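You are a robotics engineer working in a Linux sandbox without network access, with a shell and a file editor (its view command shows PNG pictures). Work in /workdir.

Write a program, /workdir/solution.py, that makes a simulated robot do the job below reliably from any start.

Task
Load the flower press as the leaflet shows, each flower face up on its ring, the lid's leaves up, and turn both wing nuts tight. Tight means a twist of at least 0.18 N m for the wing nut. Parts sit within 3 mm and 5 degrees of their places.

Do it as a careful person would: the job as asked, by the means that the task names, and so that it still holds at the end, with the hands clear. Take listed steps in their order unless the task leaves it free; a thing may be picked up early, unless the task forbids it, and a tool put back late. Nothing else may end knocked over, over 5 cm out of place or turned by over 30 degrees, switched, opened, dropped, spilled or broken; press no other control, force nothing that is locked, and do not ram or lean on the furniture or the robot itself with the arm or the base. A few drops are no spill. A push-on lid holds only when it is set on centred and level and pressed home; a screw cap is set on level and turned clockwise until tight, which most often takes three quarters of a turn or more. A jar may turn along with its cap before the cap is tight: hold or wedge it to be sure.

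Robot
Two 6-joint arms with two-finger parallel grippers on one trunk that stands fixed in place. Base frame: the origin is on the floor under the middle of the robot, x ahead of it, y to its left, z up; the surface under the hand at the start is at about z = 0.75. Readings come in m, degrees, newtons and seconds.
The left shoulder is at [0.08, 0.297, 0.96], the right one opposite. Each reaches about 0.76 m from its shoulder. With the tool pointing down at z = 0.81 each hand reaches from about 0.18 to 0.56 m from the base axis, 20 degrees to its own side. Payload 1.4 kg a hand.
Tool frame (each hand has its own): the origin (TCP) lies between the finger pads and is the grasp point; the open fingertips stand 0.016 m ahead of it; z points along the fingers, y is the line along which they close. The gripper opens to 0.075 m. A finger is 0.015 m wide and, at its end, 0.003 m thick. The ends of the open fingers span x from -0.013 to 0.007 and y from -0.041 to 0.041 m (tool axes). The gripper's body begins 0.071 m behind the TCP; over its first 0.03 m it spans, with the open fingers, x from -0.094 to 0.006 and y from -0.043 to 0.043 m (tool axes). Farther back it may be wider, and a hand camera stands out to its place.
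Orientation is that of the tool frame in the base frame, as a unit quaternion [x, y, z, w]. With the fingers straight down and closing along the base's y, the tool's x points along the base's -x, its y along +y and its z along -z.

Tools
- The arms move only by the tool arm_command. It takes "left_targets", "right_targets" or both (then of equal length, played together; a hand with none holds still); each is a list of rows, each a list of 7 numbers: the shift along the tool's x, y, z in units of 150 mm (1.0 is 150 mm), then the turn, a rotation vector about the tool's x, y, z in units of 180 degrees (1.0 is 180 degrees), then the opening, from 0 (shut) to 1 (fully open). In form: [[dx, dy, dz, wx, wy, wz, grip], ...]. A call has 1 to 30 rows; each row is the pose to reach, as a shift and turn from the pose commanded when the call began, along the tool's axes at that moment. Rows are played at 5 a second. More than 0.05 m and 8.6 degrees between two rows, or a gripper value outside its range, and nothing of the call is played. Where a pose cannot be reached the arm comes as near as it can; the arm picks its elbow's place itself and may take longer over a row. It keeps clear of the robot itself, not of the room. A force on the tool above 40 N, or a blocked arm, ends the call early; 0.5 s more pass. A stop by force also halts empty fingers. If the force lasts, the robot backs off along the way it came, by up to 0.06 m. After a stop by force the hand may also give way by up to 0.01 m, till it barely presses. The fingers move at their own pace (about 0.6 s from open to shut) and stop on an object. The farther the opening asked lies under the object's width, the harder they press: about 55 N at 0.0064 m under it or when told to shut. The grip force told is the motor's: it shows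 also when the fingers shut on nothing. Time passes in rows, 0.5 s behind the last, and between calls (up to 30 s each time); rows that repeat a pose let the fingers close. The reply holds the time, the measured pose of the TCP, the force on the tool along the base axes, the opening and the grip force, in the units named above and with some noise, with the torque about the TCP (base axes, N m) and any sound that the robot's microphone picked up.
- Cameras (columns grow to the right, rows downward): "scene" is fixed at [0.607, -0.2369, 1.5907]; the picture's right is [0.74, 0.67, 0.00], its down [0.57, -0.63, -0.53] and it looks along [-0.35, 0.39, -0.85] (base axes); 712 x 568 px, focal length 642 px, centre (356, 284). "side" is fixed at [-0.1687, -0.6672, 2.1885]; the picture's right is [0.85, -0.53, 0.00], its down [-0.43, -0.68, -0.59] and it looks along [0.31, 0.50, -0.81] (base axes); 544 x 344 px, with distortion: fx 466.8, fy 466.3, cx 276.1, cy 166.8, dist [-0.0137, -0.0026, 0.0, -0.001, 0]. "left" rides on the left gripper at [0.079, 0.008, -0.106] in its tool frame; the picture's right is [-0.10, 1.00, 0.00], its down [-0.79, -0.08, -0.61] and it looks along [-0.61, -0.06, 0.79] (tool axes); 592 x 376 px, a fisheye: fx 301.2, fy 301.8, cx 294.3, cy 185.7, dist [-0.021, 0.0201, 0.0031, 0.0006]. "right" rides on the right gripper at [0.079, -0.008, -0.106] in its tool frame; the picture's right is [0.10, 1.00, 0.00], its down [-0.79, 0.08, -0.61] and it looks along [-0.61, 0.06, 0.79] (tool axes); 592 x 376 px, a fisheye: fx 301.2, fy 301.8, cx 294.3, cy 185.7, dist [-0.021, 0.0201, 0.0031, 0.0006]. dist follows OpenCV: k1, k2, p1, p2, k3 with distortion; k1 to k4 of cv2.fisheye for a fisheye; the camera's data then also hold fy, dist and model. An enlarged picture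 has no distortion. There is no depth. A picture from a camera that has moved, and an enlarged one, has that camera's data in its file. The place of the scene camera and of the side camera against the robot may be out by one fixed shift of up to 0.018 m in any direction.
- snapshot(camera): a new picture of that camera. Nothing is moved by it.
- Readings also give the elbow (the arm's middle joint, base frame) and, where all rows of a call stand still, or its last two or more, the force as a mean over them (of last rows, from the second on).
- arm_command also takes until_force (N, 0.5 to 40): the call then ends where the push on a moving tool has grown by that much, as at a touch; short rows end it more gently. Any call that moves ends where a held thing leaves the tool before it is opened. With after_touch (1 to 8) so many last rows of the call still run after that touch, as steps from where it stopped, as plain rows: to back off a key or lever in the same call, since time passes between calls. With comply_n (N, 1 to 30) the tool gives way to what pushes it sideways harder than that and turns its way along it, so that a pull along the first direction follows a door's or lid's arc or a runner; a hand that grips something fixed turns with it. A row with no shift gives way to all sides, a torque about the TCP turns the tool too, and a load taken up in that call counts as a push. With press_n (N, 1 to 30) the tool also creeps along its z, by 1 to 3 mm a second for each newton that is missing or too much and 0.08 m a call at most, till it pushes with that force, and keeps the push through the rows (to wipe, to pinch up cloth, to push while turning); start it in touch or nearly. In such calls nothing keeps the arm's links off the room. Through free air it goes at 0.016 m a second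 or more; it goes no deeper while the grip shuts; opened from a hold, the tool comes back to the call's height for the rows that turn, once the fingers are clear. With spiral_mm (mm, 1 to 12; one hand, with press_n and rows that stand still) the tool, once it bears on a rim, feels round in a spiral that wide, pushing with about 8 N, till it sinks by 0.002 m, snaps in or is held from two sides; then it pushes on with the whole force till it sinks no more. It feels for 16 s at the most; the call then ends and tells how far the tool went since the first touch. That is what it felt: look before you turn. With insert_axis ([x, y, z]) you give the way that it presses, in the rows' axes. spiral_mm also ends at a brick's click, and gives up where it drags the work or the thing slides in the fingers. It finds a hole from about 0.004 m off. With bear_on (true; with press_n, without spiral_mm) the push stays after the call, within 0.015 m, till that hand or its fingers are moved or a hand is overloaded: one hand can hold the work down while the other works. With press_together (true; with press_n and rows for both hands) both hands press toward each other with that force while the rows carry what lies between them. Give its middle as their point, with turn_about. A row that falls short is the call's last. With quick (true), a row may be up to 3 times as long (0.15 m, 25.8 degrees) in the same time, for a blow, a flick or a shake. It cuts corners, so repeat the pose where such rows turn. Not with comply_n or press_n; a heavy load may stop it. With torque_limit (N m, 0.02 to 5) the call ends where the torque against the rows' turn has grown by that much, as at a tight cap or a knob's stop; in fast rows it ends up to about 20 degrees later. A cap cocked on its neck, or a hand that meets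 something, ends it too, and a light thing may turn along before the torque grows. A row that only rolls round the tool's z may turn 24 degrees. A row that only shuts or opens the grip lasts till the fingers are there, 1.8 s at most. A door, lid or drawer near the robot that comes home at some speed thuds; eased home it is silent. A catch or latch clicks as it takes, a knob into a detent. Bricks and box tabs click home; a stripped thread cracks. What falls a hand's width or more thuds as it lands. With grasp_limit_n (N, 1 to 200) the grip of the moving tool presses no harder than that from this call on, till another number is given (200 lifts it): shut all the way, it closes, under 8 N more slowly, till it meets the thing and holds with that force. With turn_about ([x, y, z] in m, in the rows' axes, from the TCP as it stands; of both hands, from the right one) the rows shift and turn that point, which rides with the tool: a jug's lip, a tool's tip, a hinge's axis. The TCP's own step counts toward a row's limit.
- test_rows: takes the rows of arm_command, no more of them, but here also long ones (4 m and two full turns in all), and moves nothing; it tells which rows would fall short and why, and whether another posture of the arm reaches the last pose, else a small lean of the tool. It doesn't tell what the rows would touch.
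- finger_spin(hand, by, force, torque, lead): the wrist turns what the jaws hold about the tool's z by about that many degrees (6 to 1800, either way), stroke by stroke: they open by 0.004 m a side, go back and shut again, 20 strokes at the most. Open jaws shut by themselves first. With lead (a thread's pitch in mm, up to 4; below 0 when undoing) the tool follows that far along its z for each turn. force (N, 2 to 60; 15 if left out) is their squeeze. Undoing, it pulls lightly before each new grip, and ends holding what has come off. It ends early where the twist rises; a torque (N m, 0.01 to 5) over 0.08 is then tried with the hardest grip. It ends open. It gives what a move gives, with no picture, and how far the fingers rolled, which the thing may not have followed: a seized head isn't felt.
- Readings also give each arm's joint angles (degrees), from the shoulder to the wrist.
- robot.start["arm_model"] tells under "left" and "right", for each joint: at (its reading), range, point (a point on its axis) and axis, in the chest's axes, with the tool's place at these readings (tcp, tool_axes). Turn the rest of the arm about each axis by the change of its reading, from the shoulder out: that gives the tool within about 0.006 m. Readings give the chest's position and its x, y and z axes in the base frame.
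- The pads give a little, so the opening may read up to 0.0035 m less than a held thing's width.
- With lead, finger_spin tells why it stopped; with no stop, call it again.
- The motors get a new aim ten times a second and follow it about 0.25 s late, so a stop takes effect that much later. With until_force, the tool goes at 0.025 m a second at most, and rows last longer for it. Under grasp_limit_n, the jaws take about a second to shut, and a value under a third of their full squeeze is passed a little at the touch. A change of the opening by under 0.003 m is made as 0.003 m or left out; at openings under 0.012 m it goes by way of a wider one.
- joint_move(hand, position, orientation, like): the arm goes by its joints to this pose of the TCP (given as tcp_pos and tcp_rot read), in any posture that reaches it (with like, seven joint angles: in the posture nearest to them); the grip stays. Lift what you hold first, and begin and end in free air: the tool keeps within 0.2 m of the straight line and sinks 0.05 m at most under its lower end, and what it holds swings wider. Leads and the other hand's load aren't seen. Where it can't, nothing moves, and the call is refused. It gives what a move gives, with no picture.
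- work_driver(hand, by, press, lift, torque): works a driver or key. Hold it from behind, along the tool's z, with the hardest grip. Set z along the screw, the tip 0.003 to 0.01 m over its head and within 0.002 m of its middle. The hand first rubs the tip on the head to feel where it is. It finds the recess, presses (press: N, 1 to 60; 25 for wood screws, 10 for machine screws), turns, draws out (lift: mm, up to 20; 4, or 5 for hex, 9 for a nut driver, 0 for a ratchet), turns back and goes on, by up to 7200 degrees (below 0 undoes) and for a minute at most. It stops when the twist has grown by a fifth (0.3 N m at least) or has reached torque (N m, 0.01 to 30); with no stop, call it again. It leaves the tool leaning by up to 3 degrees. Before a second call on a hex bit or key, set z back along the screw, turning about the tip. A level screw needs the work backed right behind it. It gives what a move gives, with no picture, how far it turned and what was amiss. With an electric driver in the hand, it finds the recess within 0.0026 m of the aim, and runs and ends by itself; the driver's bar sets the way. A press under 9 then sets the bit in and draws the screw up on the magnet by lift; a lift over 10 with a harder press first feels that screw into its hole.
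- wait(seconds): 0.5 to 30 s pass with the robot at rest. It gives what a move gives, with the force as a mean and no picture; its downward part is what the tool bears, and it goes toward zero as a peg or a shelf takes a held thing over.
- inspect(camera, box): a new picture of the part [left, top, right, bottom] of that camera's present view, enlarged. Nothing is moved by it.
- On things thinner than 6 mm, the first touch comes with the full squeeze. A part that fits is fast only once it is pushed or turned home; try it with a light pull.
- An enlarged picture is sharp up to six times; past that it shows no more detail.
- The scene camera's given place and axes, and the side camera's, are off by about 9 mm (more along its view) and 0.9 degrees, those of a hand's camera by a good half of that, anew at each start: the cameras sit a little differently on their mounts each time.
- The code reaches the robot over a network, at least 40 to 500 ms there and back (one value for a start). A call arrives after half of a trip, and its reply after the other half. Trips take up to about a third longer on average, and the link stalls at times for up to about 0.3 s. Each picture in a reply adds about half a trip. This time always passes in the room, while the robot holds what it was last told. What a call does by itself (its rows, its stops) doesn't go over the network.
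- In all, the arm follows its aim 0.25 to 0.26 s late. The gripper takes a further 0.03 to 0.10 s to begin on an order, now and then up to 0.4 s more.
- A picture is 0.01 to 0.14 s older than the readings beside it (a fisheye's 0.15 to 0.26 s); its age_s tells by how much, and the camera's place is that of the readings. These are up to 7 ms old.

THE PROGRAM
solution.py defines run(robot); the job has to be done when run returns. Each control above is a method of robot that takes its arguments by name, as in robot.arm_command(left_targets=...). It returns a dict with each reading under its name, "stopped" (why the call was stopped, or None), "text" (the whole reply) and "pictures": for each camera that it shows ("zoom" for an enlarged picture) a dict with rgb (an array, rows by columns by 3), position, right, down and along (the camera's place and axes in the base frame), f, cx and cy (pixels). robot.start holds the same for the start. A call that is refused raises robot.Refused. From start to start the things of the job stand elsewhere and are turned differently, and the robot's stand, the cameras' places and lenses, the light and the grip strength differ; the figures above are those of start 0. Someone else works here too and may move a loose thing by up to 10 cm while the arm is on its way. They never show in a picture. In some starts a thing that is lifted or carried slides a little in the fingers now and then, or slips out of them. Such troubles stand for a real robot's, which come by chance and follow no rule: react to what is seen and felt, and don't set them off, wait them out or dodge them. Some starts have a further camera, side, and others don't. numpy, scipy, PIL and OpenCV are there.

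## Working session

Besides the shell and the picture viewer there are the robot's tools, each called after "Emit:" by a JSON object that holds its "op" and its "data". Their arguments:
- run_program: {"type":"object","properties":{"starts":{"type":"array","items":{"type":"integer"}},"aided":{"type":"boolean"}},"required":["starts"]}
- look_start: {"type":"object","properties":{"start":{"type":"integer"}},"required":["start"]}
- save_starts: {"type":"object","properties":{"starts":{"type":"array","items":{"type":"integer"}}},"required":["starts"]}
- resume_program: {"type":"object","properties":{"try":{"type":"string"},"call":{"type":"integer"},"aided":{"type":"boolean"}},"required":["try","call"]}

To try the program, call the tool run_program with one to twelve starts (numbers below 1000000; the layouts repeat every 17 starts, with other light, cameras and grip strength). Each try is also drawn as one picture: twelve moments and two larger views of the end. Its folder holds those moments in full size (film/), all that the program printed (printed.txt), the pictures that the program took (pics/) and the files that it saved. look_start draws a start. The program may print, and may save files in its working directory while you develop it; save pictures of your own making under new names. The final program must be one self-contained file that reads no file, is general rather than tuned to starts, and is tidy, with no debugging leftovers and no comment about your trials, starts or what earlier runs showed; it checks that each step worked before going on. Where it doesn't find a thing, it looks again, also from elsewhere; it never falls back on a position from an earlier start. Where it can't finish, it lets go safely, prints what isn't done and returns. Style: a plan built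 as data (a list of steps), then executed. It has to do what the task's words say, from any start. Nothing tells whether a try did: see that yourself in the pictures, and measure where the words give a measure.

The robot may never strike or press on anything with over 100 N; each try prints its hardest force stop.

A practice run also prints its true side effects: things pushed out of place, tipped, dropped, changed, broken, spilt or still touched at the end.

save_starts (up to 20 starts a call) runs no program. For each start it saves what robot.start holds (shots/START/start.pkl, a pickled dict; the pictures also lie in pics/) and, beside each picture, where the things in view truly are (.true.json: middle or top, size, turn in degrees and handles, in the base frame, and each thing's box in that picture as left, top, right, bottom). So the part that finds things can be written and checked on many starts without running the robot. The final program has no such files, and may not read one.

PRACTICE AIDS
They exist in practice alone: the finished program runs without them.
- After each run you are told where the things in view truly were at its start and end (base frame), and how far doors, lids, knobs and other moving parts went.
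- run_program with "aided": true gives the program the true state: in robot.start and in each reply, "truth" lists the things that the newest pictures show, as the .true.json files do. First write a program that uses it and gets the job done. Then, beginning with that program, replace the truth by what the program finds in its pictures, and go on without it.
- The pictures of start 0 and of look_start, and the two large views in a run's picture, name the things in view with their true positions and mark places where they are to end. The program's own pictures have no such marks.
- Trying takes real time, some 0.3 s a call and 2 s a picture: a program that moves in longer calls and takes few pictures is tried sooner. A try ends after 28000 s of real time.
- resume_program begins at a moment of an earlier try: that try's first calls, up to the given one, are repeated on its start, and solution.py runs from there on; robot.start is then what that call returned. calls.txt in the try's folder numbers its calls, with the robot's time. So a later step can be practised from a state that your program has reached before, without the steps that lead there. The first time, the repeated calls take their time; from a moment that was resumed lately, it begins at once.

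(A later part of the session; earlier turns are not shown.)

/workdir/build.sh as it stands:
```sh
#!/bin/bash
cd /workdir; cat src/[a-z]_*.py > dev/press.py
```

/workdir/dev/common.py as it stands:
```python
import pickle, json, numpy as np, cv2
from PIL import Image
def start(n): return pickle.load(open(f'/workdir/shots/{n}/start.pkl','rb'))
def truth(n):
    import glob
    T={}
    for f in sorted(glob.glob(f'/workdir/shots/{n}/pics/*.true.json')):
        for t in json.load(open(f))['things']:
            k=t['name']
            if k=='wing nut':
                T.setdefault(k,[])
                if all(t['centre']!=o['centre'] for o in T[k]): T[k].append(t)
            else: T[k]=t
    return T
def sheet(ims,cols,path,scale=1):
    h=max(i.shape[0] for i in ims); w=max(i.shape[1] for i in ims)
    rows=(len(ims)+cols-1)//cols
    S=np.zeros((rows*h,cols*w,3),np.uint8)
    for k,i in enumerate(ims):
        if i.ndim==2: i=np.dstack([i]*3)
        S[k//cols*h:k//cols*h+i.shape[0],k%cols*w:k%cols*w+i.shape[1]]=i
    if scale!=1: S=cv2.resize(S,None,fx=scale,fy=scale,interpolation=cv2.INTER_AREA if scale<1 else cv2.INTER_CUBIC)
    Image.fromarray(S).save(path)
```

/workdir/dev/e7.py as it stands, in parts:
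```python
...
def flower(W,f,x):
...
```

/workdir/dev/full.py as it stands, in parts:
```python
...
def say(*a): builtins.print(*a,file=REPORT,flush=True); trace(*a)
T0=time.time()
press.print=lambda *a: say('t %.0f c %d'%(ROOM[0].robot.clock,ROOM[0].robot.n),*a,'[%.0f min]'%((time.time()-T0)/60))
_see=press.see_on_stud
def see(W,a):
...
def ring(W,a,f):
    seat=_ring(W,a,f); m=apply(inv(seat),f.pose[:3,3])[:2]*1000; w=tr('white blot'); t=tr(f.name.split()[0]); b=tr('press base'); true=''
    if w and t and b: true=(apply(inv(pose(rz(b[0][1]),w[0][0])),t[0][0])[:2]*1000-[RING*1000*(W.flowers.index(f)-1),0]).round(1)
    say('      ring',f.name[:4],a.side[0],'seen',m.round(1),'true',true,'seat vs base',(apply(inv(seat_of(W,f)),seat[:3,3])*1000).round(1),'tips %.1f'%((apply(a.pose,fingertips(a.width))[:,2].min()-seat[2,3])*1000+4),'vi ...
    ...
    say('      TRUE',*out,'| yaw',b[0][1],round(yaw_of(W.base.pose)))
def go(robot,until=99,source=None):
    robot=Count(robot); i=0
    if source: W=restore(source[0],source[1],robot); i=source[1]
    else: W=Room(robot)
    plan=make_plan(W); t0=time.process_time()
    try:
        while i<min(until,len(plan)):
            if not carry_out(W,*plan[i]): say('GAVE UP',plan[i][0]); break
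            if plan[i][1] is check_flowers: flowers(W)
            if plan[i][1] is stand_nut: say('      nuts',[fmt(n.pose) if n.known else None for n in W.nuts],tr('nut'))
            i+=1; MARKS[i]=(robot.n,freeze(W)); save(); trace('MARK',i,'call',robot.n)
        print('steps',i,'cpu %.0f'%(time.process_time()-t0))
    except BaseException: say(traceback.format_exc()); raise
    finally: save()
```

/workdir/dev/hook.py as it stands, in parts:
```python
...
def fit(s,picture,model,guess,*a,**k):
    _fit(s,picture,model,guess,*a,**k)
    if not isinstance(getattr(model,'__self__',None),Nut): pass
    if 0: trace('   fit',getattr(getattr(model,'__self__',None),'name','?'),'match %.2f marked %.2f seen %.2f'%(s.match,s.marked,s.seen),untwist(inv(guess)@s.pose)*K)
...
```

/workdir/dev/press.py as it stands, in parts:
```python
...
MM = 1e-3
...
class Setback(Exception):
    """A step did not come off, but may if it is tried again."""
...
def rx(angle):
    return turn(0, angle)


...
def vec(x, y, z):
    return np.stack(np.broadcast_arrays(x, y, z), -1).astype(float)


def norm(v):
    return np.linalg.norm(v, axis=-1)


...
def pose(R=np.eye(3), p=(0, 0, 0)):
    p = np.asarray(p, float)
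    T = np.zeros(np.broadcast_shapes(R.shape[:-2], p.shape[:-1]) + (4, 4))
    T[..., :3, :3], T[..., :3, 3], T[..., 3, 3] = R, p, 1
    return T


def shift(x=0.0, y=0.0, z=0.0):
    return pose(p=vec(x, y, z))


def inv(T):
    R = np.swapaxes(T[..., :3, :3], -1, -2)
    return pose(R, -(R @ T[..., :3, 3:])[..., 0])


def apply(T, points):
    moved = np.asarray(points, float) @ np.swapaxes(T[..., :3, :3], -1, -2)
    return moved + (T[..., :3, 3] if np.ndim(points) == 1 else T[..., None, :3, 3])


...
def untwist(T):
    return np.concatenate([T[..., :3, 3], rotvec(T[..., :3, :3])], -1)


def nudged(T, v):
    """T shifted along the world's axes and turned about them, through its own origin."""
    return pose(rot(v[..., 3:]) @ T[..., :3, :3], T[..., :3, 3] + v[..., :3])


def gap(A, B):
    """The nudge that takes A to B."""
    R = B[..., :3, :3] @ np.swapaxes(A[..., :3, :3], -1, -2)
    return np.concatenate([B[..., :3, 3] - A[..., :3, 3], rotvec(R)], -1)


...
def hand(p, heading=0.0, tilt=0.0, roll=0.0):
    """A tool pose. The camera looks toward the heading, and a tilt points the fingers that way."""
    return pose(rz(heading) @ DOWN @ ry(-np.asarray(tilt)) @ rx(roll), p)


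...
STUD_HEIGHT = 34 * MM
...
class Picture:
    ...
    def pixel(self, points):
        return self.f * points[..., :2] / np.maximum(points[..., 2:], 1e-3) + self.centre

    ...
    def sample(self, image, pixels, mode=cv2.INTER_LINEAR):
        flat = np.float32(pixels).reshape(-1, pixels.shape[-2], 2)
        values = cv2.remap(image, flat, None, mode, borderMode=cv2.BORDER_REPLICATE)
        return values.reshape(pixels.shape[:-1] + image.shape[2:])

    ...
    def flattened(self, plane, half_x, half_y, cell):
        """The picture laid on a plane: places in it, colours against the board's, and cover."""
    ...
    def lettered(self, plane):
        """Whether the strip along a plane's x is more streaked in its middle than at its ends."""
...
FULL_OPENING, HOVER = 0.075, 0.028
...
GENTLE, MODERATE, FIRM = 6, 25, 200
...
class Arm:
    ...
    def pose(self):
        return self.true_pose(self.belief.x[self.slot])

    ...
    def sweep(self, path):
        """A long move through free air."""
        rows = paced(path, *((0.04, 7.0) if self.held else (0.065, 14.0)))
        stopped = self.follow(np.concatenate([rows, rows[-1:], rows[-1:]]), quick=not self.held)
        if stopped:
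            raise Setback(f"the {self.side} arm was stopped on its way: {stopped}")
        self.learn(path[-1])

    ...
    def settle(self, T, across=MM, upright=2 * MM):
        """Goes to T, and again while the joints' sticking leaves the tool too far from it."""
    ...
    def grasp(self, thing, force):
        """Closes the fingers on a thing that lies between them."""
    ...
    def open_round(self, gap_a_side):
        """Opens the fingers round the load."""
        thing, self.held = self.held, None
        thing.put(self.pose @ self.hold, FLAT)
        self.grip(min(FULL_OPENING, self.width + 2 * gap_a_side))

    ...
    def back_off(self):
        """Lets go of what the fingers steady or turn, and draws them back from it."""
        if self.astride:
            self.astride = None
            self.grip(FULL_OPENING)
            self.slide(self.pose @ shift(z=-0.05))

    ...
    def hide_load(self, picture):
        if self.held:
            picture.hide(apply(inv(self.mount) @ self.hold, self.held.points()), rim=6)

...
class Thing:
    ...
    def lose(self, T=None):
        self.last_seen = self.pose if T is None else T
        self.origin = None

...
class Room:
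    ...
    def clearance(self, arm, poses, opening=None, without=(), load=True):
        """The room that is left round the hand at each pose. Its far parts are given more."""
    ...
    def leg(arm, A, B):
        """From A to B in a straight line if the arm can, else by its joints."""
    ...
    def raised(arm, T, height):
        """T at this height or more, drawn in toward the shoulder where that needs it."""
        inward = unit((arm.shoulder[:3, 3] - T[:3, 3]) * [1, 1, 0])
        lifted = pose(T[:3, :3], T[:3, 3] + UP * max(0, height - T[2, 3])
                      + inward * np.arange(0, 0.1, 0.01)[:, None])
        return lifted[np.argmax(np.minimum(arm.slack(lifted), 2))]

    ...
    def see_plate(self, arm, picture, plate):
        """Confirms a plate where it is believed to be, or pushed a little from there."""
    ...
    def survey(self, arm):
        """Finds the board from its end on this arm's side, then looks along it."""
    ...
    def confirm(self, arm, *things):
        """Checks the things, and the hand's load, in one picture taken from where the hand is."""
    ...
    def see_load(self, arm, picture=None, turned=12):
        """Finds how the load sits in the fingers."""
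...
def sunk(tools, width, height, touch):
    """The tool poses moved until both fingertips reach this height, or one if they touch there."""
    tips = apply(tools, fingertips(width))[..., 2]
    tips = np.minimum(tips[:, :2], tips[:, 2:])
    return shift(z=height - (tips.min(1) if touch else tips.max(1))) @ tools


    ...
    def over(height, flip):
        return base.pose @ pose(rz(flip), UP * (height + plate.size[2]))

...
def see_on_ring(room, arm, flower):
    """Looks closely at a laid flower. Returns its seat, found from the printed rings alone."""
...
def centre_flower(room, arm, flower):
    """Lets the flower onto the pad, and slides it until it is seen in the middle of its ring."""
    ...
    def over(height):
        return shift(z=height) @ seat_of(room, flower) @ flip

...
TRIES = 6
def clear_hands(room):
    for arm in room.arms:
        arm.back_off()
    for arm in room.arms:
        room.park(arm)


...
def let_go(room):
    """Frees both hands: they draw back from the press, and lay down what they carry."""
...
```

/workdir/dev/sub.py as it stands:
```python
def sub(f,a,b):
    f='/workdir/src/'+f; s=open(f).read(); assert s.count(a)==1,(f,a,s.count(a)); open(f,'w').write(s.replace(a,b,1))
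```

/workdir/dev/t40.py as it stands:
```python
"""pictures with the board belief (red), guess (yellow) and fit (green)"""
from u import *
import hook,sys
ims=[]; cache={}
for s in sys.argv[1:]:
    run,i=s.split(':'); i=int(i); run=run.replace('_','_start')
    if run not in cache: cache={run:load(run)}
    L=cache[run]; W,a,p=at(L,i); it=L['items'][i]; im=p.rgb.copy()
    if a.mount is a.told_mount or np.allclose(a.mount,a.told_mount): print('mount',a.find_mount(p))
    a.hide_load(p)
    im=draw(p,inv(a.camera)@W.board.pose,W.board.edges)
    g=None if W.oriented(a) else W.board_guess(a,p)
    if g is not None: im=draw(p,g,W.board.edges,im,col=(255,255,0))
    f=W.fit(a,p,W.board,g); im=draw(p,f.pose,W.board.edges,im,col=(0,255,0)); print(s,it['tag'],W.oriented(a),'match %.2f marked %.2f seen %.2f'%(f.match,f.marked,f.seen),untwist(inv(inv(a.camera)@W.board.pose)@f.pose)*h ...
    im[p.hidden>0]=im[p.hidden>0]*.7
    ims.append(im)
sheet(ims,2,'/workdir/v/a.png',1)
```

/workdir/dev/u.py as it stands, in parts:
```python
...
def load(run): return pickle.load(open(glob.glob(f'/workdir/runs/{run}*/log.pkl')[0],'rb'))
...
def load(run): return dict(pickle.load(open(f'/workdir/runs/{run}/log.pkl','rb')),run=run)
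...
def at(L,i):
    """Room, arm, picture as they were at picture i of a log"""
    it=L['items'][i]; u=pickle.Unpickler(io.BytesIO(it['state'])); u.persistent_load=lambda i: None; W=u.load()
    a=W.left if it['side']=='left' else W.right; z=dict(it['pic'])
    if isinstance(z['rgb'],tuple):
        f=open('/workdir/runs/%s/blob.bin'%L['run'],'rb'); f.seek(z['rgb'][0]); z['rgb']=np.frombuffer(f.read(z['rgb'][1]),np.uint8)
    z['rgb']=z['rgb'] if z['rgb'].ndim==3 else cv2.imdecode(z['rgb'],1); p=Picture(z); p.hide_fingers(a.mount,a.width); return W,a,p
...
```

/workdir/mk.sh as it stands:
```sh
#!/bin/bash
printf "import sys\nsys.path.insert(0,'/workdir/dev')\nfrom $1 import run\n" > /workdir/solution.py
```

```bash
cd /workdir/dev && cat > t43.py <<'EOF'
"""lettering measure on all logged front views"""
from u import *
import hook,sys,glob,os
ims=[]
for d in sorted(sum([glob.glob('/workdir/runs/%s_start*'%r) for r in sys.argv[1:]],[])):
    if not os.path.exists(d+'/log.pkl'): continue
    L=load(os.path.basename(d))
    for i,it in enumerate(L['items']):
        if it['tag']=='find_front':
            W,a,p=at(L,i); base=W.base; near=-1 if base.pose[0,1]>0 else 1
            side=pose(rx(90),base.size*[0,near/2,-.5])
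            tb=[x for x in it['truth'] if x['name']=='press base'][0]; truth=np.sin(np.radians(tb['yaw']))<0
            f0=W.fit(a,p,base); ok=W.see_plate(a,p,base); f=W.fit(a,p,base); out=[]
            for F in (f0,f):
                places,colours,covered=p.flattened(F.pose@side,.09,.0035,.3*MM)
                light,outward=colours[...,0].mean(1),abs(places[:,0,0]); st=abs(light-ndimage.gaussian_filter1d(light,8))
                m,e=covered.all(1)&(outward<.045),covered.all(1)&(outward>.055)
                out.append('m %.2f mk %.2f mid %.4f end %.4f'%(F.match,F.marked,st[m].mean(),st[e].mean()))
            print(L['run'],'lettered' if truth else 'plain   ',ok,*out,(untwist(inv(f0.pose)@f.pose)[:3]*1000).round(1),sep=' | ')
            pl=apply(f.pose@side,vec(*np.meshgrid(np.arange(-.1,.1,.0004),np.arange(.009,-.009,-.0004)),0).reshape(-1,3)); px=p.pixel(pl).reshape(45,-1,2); ims.append(p.sample(p.rgb,px))
n=(len(ims)+1)//2; ims+=[0*ims[0]]*(2*n-len(ims)); cv2.imwrite('/workdir/v/a.png',np.hstack([np.vstack(ims[:n]),np.vstack(ims[n:])])[...,::-1])
EOF
python t43.py 030 033 035; rm -f trace.txt blob.bin; cd ..; grep -ac REJECTED runs/03[35]_start*/trace.txt | tr '\n' ' '
```

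```text
030_start36 | plain    | True | m 0.75 mk 0.81 mid 0.0139 end 0.0101 | m 0.75 mk 0.83 mid 0.0139 end 0.0102 | [ 0.1  0.  -0. ]
030_start37 | lettered | True | m 0.83 mk 0.92 mid 0.0301 end 0.0108 | m 0.83 mk 0.92 mid 0.0302 end 0.0107 | [0.1 0.  0. ]
030_start41 | plain    | True | m 0.75 mk 0.94 mid 0.0052 end 0.0051 | m 0.75 mk 0.94 mid 0.0052 end 0.0051 | [-0.  0. -0.]
030_start42 | lettered | True | m 0.86 mk 0.97 mid 0.0447 end 0.0054 | m 0.86 mk 0.94 mid 0.0446 end 0.0054 | [ 0.  0. -0.]
030_start43 | plain    | True | m 0.86 mk 0.97 mid 0.0140 end 0.0105 | m 0.87 mk 1.00 mid 0.0139 end 0.0105 | [ 0.1  0.  -0. ]
030_start44 | plain    | True | m 0.77 mk 0.92 mid 0.0055 end 0.0039 | m 0.76 mk 0.89 mid 0.0055 end 0.0039 | [ 0.  0. -0.]
030_start45 | lettered | True | m 0.83 mk 0.92 mid 0.0421 end 0.0101 | m 0.83 mk 0.86 mid 0.0420 end 0.0101 | [ 0.1  0.1 -0.1]
030_start46 | lettered | True | m 0.83 mk 1.00 mid 0.0389 end 0.0048 | m 0.83 mk 1.00 mid 0.0388 end 0.0048 | [ 0.  0. -0.]
030_start47 | plain    | True | m 0.86 mk 0.97 mid 0.0103 end 0.0102 | m 0.85 mk 0.97 mid 0.0103 end 0.0102 | [ 0. -0.  0.]
030_start49 | lettered | True | m 0.76 mk 0.81 mid 0.0466 end 0.0041 | m 0.78 mk 0.83 mid 0.0465 end 0.0041 | [ 0.1  0.  -0. ]
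030_start50 | lettered | True | m 0.85 mk 0.97 mid 0.0404 end 0.0056 | m 0.85 mk 0.97 mid 0.0403 end 0.0056 | [-0. -0. -0.]
030_start57 | plain    | True | m 0.84 mk 1.00 mid 0.0071 end 0.0075 | m 0.84 mk 1.00 mid 0.0071 end 0.0075 | [0. 0. 0.]
033_start51 | plain    | True | m 0.74 mk 0.86 mid 0.0062 end 0.0087 | m 0.74 mk 0.86 mid 0.0062 end 0.0087 | [-0.  0. -0.]
033_start52 | plain    | True | m 0.75 mk 0.94 mid 0.0033 end 0.0035 | m 0.76 mk 0.97 mid 0.0033 end 0.0035 | [ 0.1  0.  -0. ]
033_start53 | plain    | True | m 0.78 mk 1.00 mid 0.0076 end 0.0047 | m 0.78 mk 1.00 mid 0.0076 end 0.0047 | [-0. -0. -0.]
033_start58 | plain    | True | m 0.75 mk 0.81 mid 0.0047 end 0.0063 | m 0.76 mk 0.86 mid 0.0047 end 0.0063 | [-0. -0.  0.]
033_start59 | lettered | True | m 0.88 mk 1.00 mid 0.0389 end 0.0090 | m 0.88 mk 1.00 mid 0.0390 end 0.0090 | [ 0.  0. -0.]
033_start60 | plain    | True | m 0.78 mk 0.94 mid 0.0089 end 0.0066 | m 0.79 mk 0.94 mid 0.0089 end 0.0066 | [ 0.  0. -0.]
033_start62 | lettered | True | m 0.80 mk 0.83 mid 0.0332 end 0.0084 | m 0.78 mk 0.83 mid 0.0333 end 0.0084 | [ 0. -0.  0.]
033_start63 | lettered | True | m 0.93 mk 1.00 mid 0.0446 end 0.0121 | m 0.92 mk 1.00 mid 0.0445 end 0.0121 | [-0.  0. -0.]
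033_start64 | plain    | True | m 0.85 mk 0.94 mid 0.0082 end 0.0091 | m 0.85 mk 0.94 mid 0.0082 end 0.0091 | [-0.  0.  0.]
033_start65 | lettered | True | m 0.86 mk 0.97 mid 0.0509 end 0.0094 | m 0.88 mk 1.00 mid 0.0506 end 0.0093 | [ 0.1  0.1 -0.1]
033_start66 | lettered | True | m 0.73 mk 0.78 mid 0.0428 end 0.0044 | m 0.76 mk 0.86 mid 0.0427 end 0.0044 | [ 0.  0. -0.]
033_start67 | lettered | True | m 0.90 mk 1.00 mid 0.0386 end 0.0105 | m 0.89 mk 1.00 mid 0.0387 end 0.0105 | [-0.  0.  0.]
035_start68 | plain    | True | m 0.71 mk 0.81 mid 0.0050 end 0.0050 | m 0.72 mk 0.83 mid 0.0050 end 0.0050 | [-0.1  0.1 -0.1]
035_start69 | lettered | False | m 0.54 mk 0.67 mid 0.0355 end 0.0217 | m 0.53 mk 0.67 mid 0.0356 end 0.0218 | [-0.   0.1  0.1]
035_start70 | plain    | True | m 0.82 mk 0.92 mid 0.0091 end 0.0099 | m 0.82 mk 0.89 mid 0.0091 end 0.0099 | [ 0.  0. -0.]
035_start71 | lettered | True | m 0.85 mk 0.97 mid 0.0360 end 0.0087 | m 0.84 mk 0.97 mid 0.0360 end 0.0087 | [0. 0. 0.]
035_start72 | lettered | True | m 0.88 mk 1.00 mid 0.0487 end 0.0074 | m 0.87 mk 1.00 mid 0.0489 end 0.0074 | [-0.1 -0.   0. ]
035_start73 | lettered | True | m 0.81 mk 0.94 mid 0.0399 end 0.0034 | m 0.80 mk 0.94 mid 0.0400 end 0.0034 | [-0. -0.  0.]
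035_start74 | plain    | True | m 0.80 mk 1.00 mid 0.0037 end 0.0040 | m 0.79 mk 0.97 mid 0.0037 end 0.0040 | [0. 0. 0.]
035_start79 | lettered | True | m 0.83 mk 0.94 mid 0.0430 end 0.0038 | m 0.83 mk 0.94 mid 0.0430 end 0.0038 | [-0. -0.  0.]
runs/033_start51/trace.txt:1 runs/033_start52/trace.txt:0 runs/033_start53/trace.txt:0 runs/033_start58/trace.txt:1 runs/033_start59/trace.txt:0 runs/033_start60/trace.txt:0 runs/033_start62/trace.txt:0 runs/033_start63/trace.txt:0 runs/033_start64/trace.txt:1 runs/033_start65/trace.txt:1 runs/033_start66/trace.txt:2 runs/033_start67/trace.txt:0 runs/035_start68/trace.txt:1 runs/035_start69/trace.txt:1 runs/035_start70/trace.txt:0 runs/035_start71/trace.txt:0 runs/035_start72/trace.txt:0 runs/035_start73/trace.txt:0 runs/035_start74/trace.txt:0 runs/035_start79/trace.txt:0 
```

View /workdir/v/a.png

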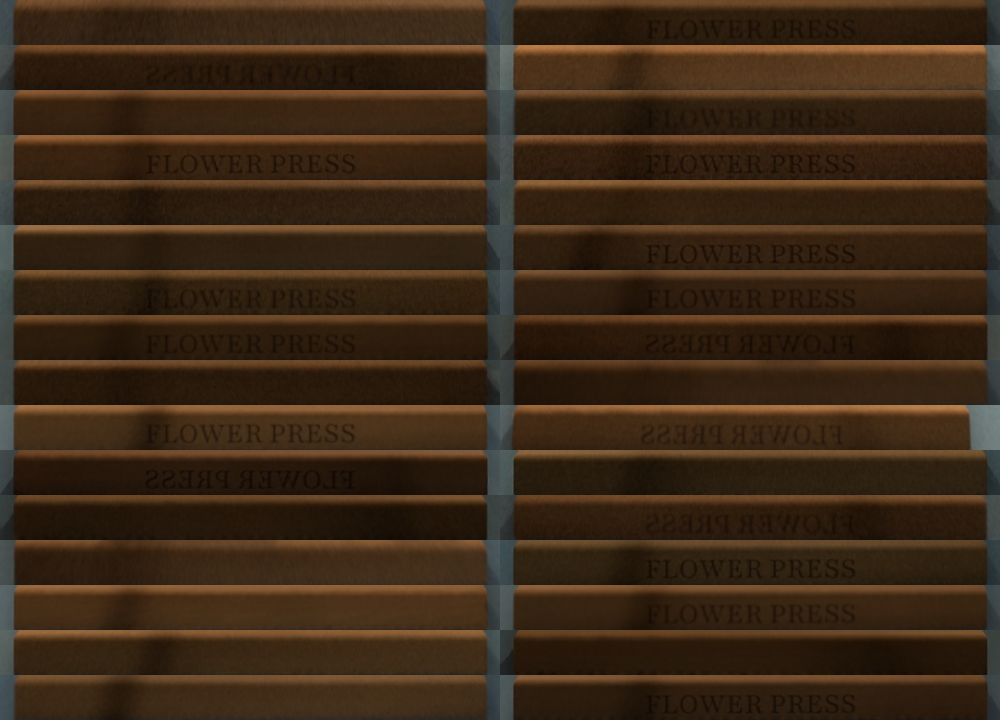

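```bash
cd /workdir && cat dev/sub.py && cat > /tmp/e1.py <<'EOF'
import sys; sys.path.insert(0,'/workdir/dev')
from sub import sub
sub('b_edges','''        blueness[self.hidden > 0] = -1
''','''        blueness[(self.hidden > 0) | (self.rgb.min(2) > 225)] = -1
''')
sub('b_edges','''        return streaks[middle].mean() > 0.008 + 1.4 * streaks[ends].mean()''',
'''        return streaks[middle].mean() > 0.011 + 1.2 * np.median(streaks[ends])''')
sub('g_sight','fit.match > 0.5 and fit.seen > 0.15','fit.match > 0.75 and fit.seen > 0.15')
sub('i_steps','''    fit = room.fit(arm, picture, base)
    if fit.match < 0.5:
        base.lose()
        raise Setback("the base is not where it was")
    if picture.lettered(fit.pose @ side) == (near > 0):''','''    room.confirm(arm, base, picture)
    if picture.lettered(room.fit(arm, picture, base).pose @ side) == (near > 0):''')
sub('g_sight','''    def confirm(self, arm, *things):
        """Checks the things, and the hand's load, in one picture taken from where the hand is."""
        picture = arm.picture(things[0].middle, things[0].size[0] * 0.6 + 0.02)
        if arm.held and not isinstance(arm.held, Nut):
            self.see_load(arm, picture)
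        arm.hide_load(picture)
        for thing in things:
            see = {Flower: self.see_flower, Nut: self.see_nut}.get(type(thing), self.see_plate)
            if not see(arm, picture, thing):
                thing.lose()
                raise Setback(f"the {thing.name} is not where it was")
''','''    def confirm(self, arm, thing, picture=None):
        """Checks a thing, and the hand's load, in one picture taken from where the hand is."""
        picture = picture or arm.picture(thing.middle, thing.size[0] * 0.6 + 0.02)
        if arm.held and not isinstance(arm.held, Nut):
            self.see_load(arm, picture)
        arm.hide_load(picture)
        see = {Flower: self.see_flower, Nut: self.see_nut}.get(type(thing), self.see_plate)
        if not see(arm, picture, thing):
            thing.lose()
            raise Setback(f"the {thing.name} is not where it was")
''')
sub('d_things','''    def pose(self):
        return nudged(''','''    def pose(self):
        if not self.known:
            raise Setback(f"the {self.name} has been lost from sight")
        return nudged(''')
sub('f_room','''        """Goes to T by the lowest way that is clear."""
        arm.back_off()
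        start = arm.pose
        needed = min(0.008, self.clearance(arm, np.array([start, T])).min() - 0.001)
        routes = [[start, T]]
        for lift in (0, 0.015, 0.03, 0.05, 0.08, 0.12):
            height = max(start[2, 3], T[2, 3]) + lift
            routes.append([start, self.raised(arm, start, height), self.raised(arm, T, height), T])
        routes.append([*routes[-2][:2], hand((0.28, 0.25 * arm.sign, 0.95)), *routes[-2][2:]])
        for route in routes:
            path = np.concatenate([self.leg(arm, *ends) for ends in zip(route, route[1:])])
            if self.clearance(arm, path).min() > needed:
                return arm.sweep(path)
        raise Setback(f"the {arm.side} arm has no clear way")
''','''        """Goes to T by the lowest way that is clear, if possible with room for a load to sag."""
        arm.back_off()
        start = arm.pose
        needed = min(0.008, self.clearance(arm, np.array([start, T])).min() - 0.001)
        wanted = 0.014 + (0.15 * arm.held.size[0] if arm.held else 0)
        routes = [[start, T]]
        for lift in (0, 0.015, 0.03, 0.05, 0.08, 0.12):
            height = max(start[2, 3], T[2, 3]) + lift
            routes.append([start, self.raised(arm, start, height), self.raised(arm, T, height), T])
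        routes.append([*routes[-2][:2], hand((0.28, 0.25 * arm.sign, 0.95)), *routes[-2][2:]])
        best, least_lack = None, np.inf
        for route in routes:
            path = np.concatenate([self.leg(arm, *ends) for ends in zip(route, route[1:])])
            room = self.clearance(arm, path)
            away = np.minimum(*(norm(gap(end, path)[:, :2]) for end in (start, T)))
            lack = (np.minimum(wanted, needed + 0.6 * away) - room).max()
            if room.min() > needed and lack < least_lack - 0.003:
                best, least_lack = path, lack
            if least_lack < 0.003:
                break
        if best is None:
            raise Setback(f"the {arm.side} arm has no clear way")
        arm.sweep(best)
''')
sub('i_steps','''    """Lets the flower onto the pad, and slides it until it is seen in the middle of its ring."""
    for attempt in range(9):
        arm.open_round(0.004)
        seat = see_on_ring(room, arm, flower)
        if norm(gap(seat, flower.pose)[:2]) < (0.7 + 0.1 * attempt) * MM:
            return arm.lift(HOVER + 0.01)
        lowered = sunk(arm.pose[None], arm.width, seat[2, 3] - flower.height + 1.2 * MM, True)
        arm.settle(lowered[0], 2 * MM, 0.8 * MM)
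        arm.grasp(flower, GENTLE)
        arm.settle(seat @ inv(arm.hold), 0.5 * MM, MM)
''','''    """Lets the flower onto the pad, and again until it is seen in the middle of its ring.

    It is never moved sideways in touch with the pad, which would drag the press along.
    """
    for attempt in range(7):
        arm.settle(shift(z=0.004) @ seat @ inv(arm.hold), 0.6 * MM, 1.2 * MM)
        arm.open_round(0.004)
        seat = see_on_ring(room, arm, flower)
        if norm(gap(seat, flower.pose)[:2]) < (1 + 0.1 * attempt) * MM:
            return arm.lift(HOVER + 0.01)
        lowered = sunk(arm.pose[None], arm.width, seat[2, 3] - flower.height + MM, True)
        arm.settle(lowered[0], 2 * MM, MM)
        arm.grasp(flower, GENTLE)
        arm.lift(0.007)
''')
sub('i_steps','def centre_flower(room, arm, flower):','def centre_flower(room, arm, flower, seat):')
sub('i_steps','''    arm.settle(over(0.0025) @ inv(arm.hold), 0.8 * MM, 2.5 * MM)
    centre_flower(room, arm, flower)
''','''    arm.settle(over(0.009) @ inv(arm.hold), 1.5 * MM)
    centre_flower(room, arm, flower, over(0))
''')
sub('i_steps','< 1.7 * MM','< 1.9 * MM')
sub('f_room','''        self.leads, self.blanks = [], []

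    def other''','''        self.leads, self.blanks = [], []
        self.prior = belief.x.copy(), belief.P.copy()

    def forget(self):
        """Drops all that has been learnt from pictures."""
        for thing in self.things:
            if thing.known and thing is not self.board:
                thing.lose()
        self.belief.x, self.belief.P = (part.copy() for part in self.prior)

    def other''')
sub('l_plan','''def carry_out(room, aim''','''def start_afresh(room):
    """Finds the board anew with both hands, in case something has been seen wrongly."""
    clear_hands(room)
    room.forget()
    for arm in room.arms:
        room.survey(arm)


def carry_out(room, aim''')
sub('l_plan','''                let_go(room)
            step''','''                let_go(room)
            if attempt == TRIES // 2:
                start_afresh(room)
            step''')
sub('l_plan','''        except (Setback, room.robot.Refused) as trouble:''','''        except Exception as trouble:''')
sub('l_plan','TRIES = 6','TRIES = 8')
EOF
python /tmp/e1.py && ./build.sh && grep -n "confirm(" src/*.py
```

```text
def sub(f,a,b):
    f='/workdir/src/'+f; s=open(f).read(); assert s.count(a)==1,(f,a,s.count(a)); open(f,'w').write(s.replace(a,b,1))Traceback (most recent call last):
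  File "/tmp/e1.py", line 3, in <module>
    sub('b_edges','''        blueness[self.hidden > 0] = -1
    ~~~^^^^^^^^^^^^^^^^^^^^^^^^^^^^^^^^^^^^^^^^^^^^^^^^^^^^
    ''','''        blueness[(self.hidden > 0) | (self.rgb.min(2) > 225)] = -1
    ^^^^^^^^^^^^^^^^^^^^^^^^^^^^^^^^^^^^^^^^^^^^^^^^^^^^^^^^^^^^^^^^^^^^^^^^^
    ''')
    ^^^^
  File "/workdir/dev/sub.py", line 2, in sub
    f='/workdir/src/'+f; s=open(f).read(); assert s.count(a)==1,(f,a,s.count(a)); open(f,'w').write(s.replace(a,b,1))
                           ~~~~^^^
FileNotFoundError: [Errno 2] No such file or directory: '/workdir/src/b_edges'
```

```bash
cd /workdir && sed -i "s#f='/workdir/src/'+f;#f='/workdir/src/'+f.removesuffix('.py')+'.py';#" dev/sub.py && python /tmp/e1.py && ./build.sh && grep -n "confirm(" src/*.py; cd dev; python t40.py 035_69:3 035_69:0; rm -f trace.txt blob.bin
```

```text
mount 1.0
035_69:3 scan False match 0.62 marked 1.00 seen 0.43 [-14.54 -14.3    4.04   0.08   0.38  -0.46] [16.97  9.56  7.63  1.52  3.1   3.37]
mount 1.0
035_69:0 scan False match 1.00 marked 1.00 seen 0.32 [ 92.11 -79.82   0.23  -1.15   0.34   4.91] [ 81.69 100.48   7.59   1.58   3.07   6.01]Traceback (most recent call last):
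  File "/tmp/e1.py", line 15, in <module>
    sub('g_sight','''    def confirm(self, arm, *things):
    ~~~^^^^^^^^^^^^^^^^^^^^^^^^^^^^^^^^^^^^^^^^^^^^^^^^^^
            """Checks the things, and the hand's load, in one picture taken from where the hand is."""
            ^^^^^^^^^^^^^^^^^^^^^^^^^^^^^^^^^^^^^^^^^^^^^^^^^^^^^^^^^^^^^^^^^^^^^^^^^^^^^^^^^^^^^^^^^^
    ...<18 lines>...
                raise Setback(f"the {thing.name} is not where it was")
                ^^^^^^^^^^^^^^^^^^^^^^^^^^^^^^^^^^^^^^^^^^^^^^^^^^^^^^
    ''')
    ^^^^
  File "/workdir/dev/sub.py", line 2, in sub
    f='/workdir/src/'+f.removesuffix('.py')+'.py'; s=open(f).read(); assert s.count(a)==1,(f,a,s.count(a)); open(f,'w').write(s.replace(a,b,1))
                                                                            ^^^^^^^^^^^^^
AssertionError: ('/workdir/src/g_sight.py', '    def confirm(self, arm, *things):\n        """Checks the things, and the hand\'s load, in one picture taken from where the hand is."""\n        picture = arm.picture(things[0].middle, things[0].size[0] * 0.6 + 0.02)\n        if arm.held and not isinstance(arm.held, Nut):\n            self.see_load(arm, picture)\n        arm.hide_load(picture)\n        for thing in things:\n            see = {Flower: self.see_flower, Nut: self.see_nut}.get(type(thing), self.see_plate)\n            if not see(arm, picture, thing):\n                thing.lose()\n                raise Setback(f"the {thing.name} is not where it was")\n', 0)
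```

```bash
cd /workdir && python - <<'EOF'
s=open('/tmp/e1.py').read()
i=s.index("sub('g_sight','''    def confirm")
s="import sys; sys.path.insert(0,'/workdir/dev')\nfrom sub import sub\n"+s[i:].replace("sub('g_sight','''    def confirm","sub('h_hands','''    def confirm")
open('/tmp/e2.py','w').write(s)
EOF
python /tmp/e2.py && ./build.sh && grep -n "confirm(" src/*.py; cd dev; python t40.py 035_69:3 035_69:0; rm -f trace.txt blob.bin
```

```text
src/h_hands.py:2:    def confirm(self, arm, thing, picture=None):
src/h_hands.py:38:        self.confirm(arm, thing)
src/i_steps.py:58:    room.confirm(arm, base)
src/i_steps.py:70:    room.confirm(arm, base, picture)
src/i_steps.py:106:        room.confirm(arm, base)
src/i_steps.py:126:    room.confirm(arm, base)
src/i_steps.py:199:    room.confirm(arm, base)
src/i_steps.py:213:    room.confirm(arm, base)
src/k_turn.py:35:    room.confirm(arm, base)
src/k_turn.py:83:        room.confirm(arm, base)
mount 1.0
035_69:3 scan False match 0.98 marked 1.00 seen 0.42 [-13.31   4.82  -0.17   2.08   3.03  -1.13] [16.97  9.56  7.63  1.52  3.1   3.37]
mount 1.0
035_69:0 scan False match 1.00 marked 1.00 seen 0.32 [ 92.11 -79.82   0.23  -1.15   0.34   4.91] [ 81.69 100.48   7.59   1.58   3.07   6.01]
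```

```bash
cd /workdir && cat > /tmp/e3.py <<'EOF'
import sys; sys.path.insert(0,'/workdir/dev')
from sub import sub
sub('f_room','''            away = np.minimum(*(norm(gap(end, path)[:, :2]) for end in (start, T)))''',
'''            away = np.minimum(*(norm(gap(end, path) * [1, 1, 0, 0, 0, MM]) for end in (start, T)))''')
sub('i_steps','over(STUD_HEIGHT + 0.012, flip)','over(STUD_HEIGHT + 0.022, flip)')
sub('i_steps','''        arm.settle(over(STUD_HEIGHT + 0.01, flip) @ inv(arm.hold), 3 * MM, 4 * MM)
''','''        arm.settle(over(STUD_HEIGHT + 0.022, flip) @ inv(arm.hold), 3 * MM, 4 * MM)
        room.see_load(arm)
''')
sub('i_steps','''        arm.lift(0.022)
    else:''','''        arm.lift(0.03)
    else:''')
EOF
python /tmp/e3.py && ./build.sh && python - <<'EOF'
s=open('/workdir/dev/full.py').read()
s=s.replace("def go(robot,until=99,source=None):","def go(robot,until=99,source=None,afresh=None):")
s=s.replace("            if not carry_out(W,*plan[i])","            if i==afresh: carry_out(W,'afresh',start_afresh)\n            if not carry_out(W,*plan[i])")
s=s.replace("press.print=lambda *a: say(","def shout(*a):\n    e=sys.exc_info()[1]\n    if e is not None and not isinstance(e,Setback): say(traceback.format_exc())\n    if isinstance(e,TimeoutError): raise SystemExit\n    say(")
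open('/workdir/dev/full.py','w').write(s)
EOF
grep -n "shout" -A4 dev/full.py | head; sed -i 's/^_see=press.see_on_stud/press.print=shout\n_see=press.see_on_stud/' dev/full.py; cat > dev/p42.py <<'EOF'
from full import go
import os
def run(robot): go(robot,12,afresh={'81':5,'82':9}.get(os.getcwd().split('start')[-1]))
EOF
./mk.sh p42; cd dev && python -c "import full"; rm -f trace.txt blob.bin report.txt
```

```text
7:def shout(*a):
8-    e=sys.exc_info()[1]
9-    if e is not None and not isinstance(e,Setback): say(traceback.format_exc())
10-    if isinstance(e,TimeoutError): raise SystemExit
11-    say('t %.0f c %d'%(ROOM[0].robot.clock,ROOM[0].robot.n),*a,'[%.0f min]'%((time.time()-T0)/60))
```

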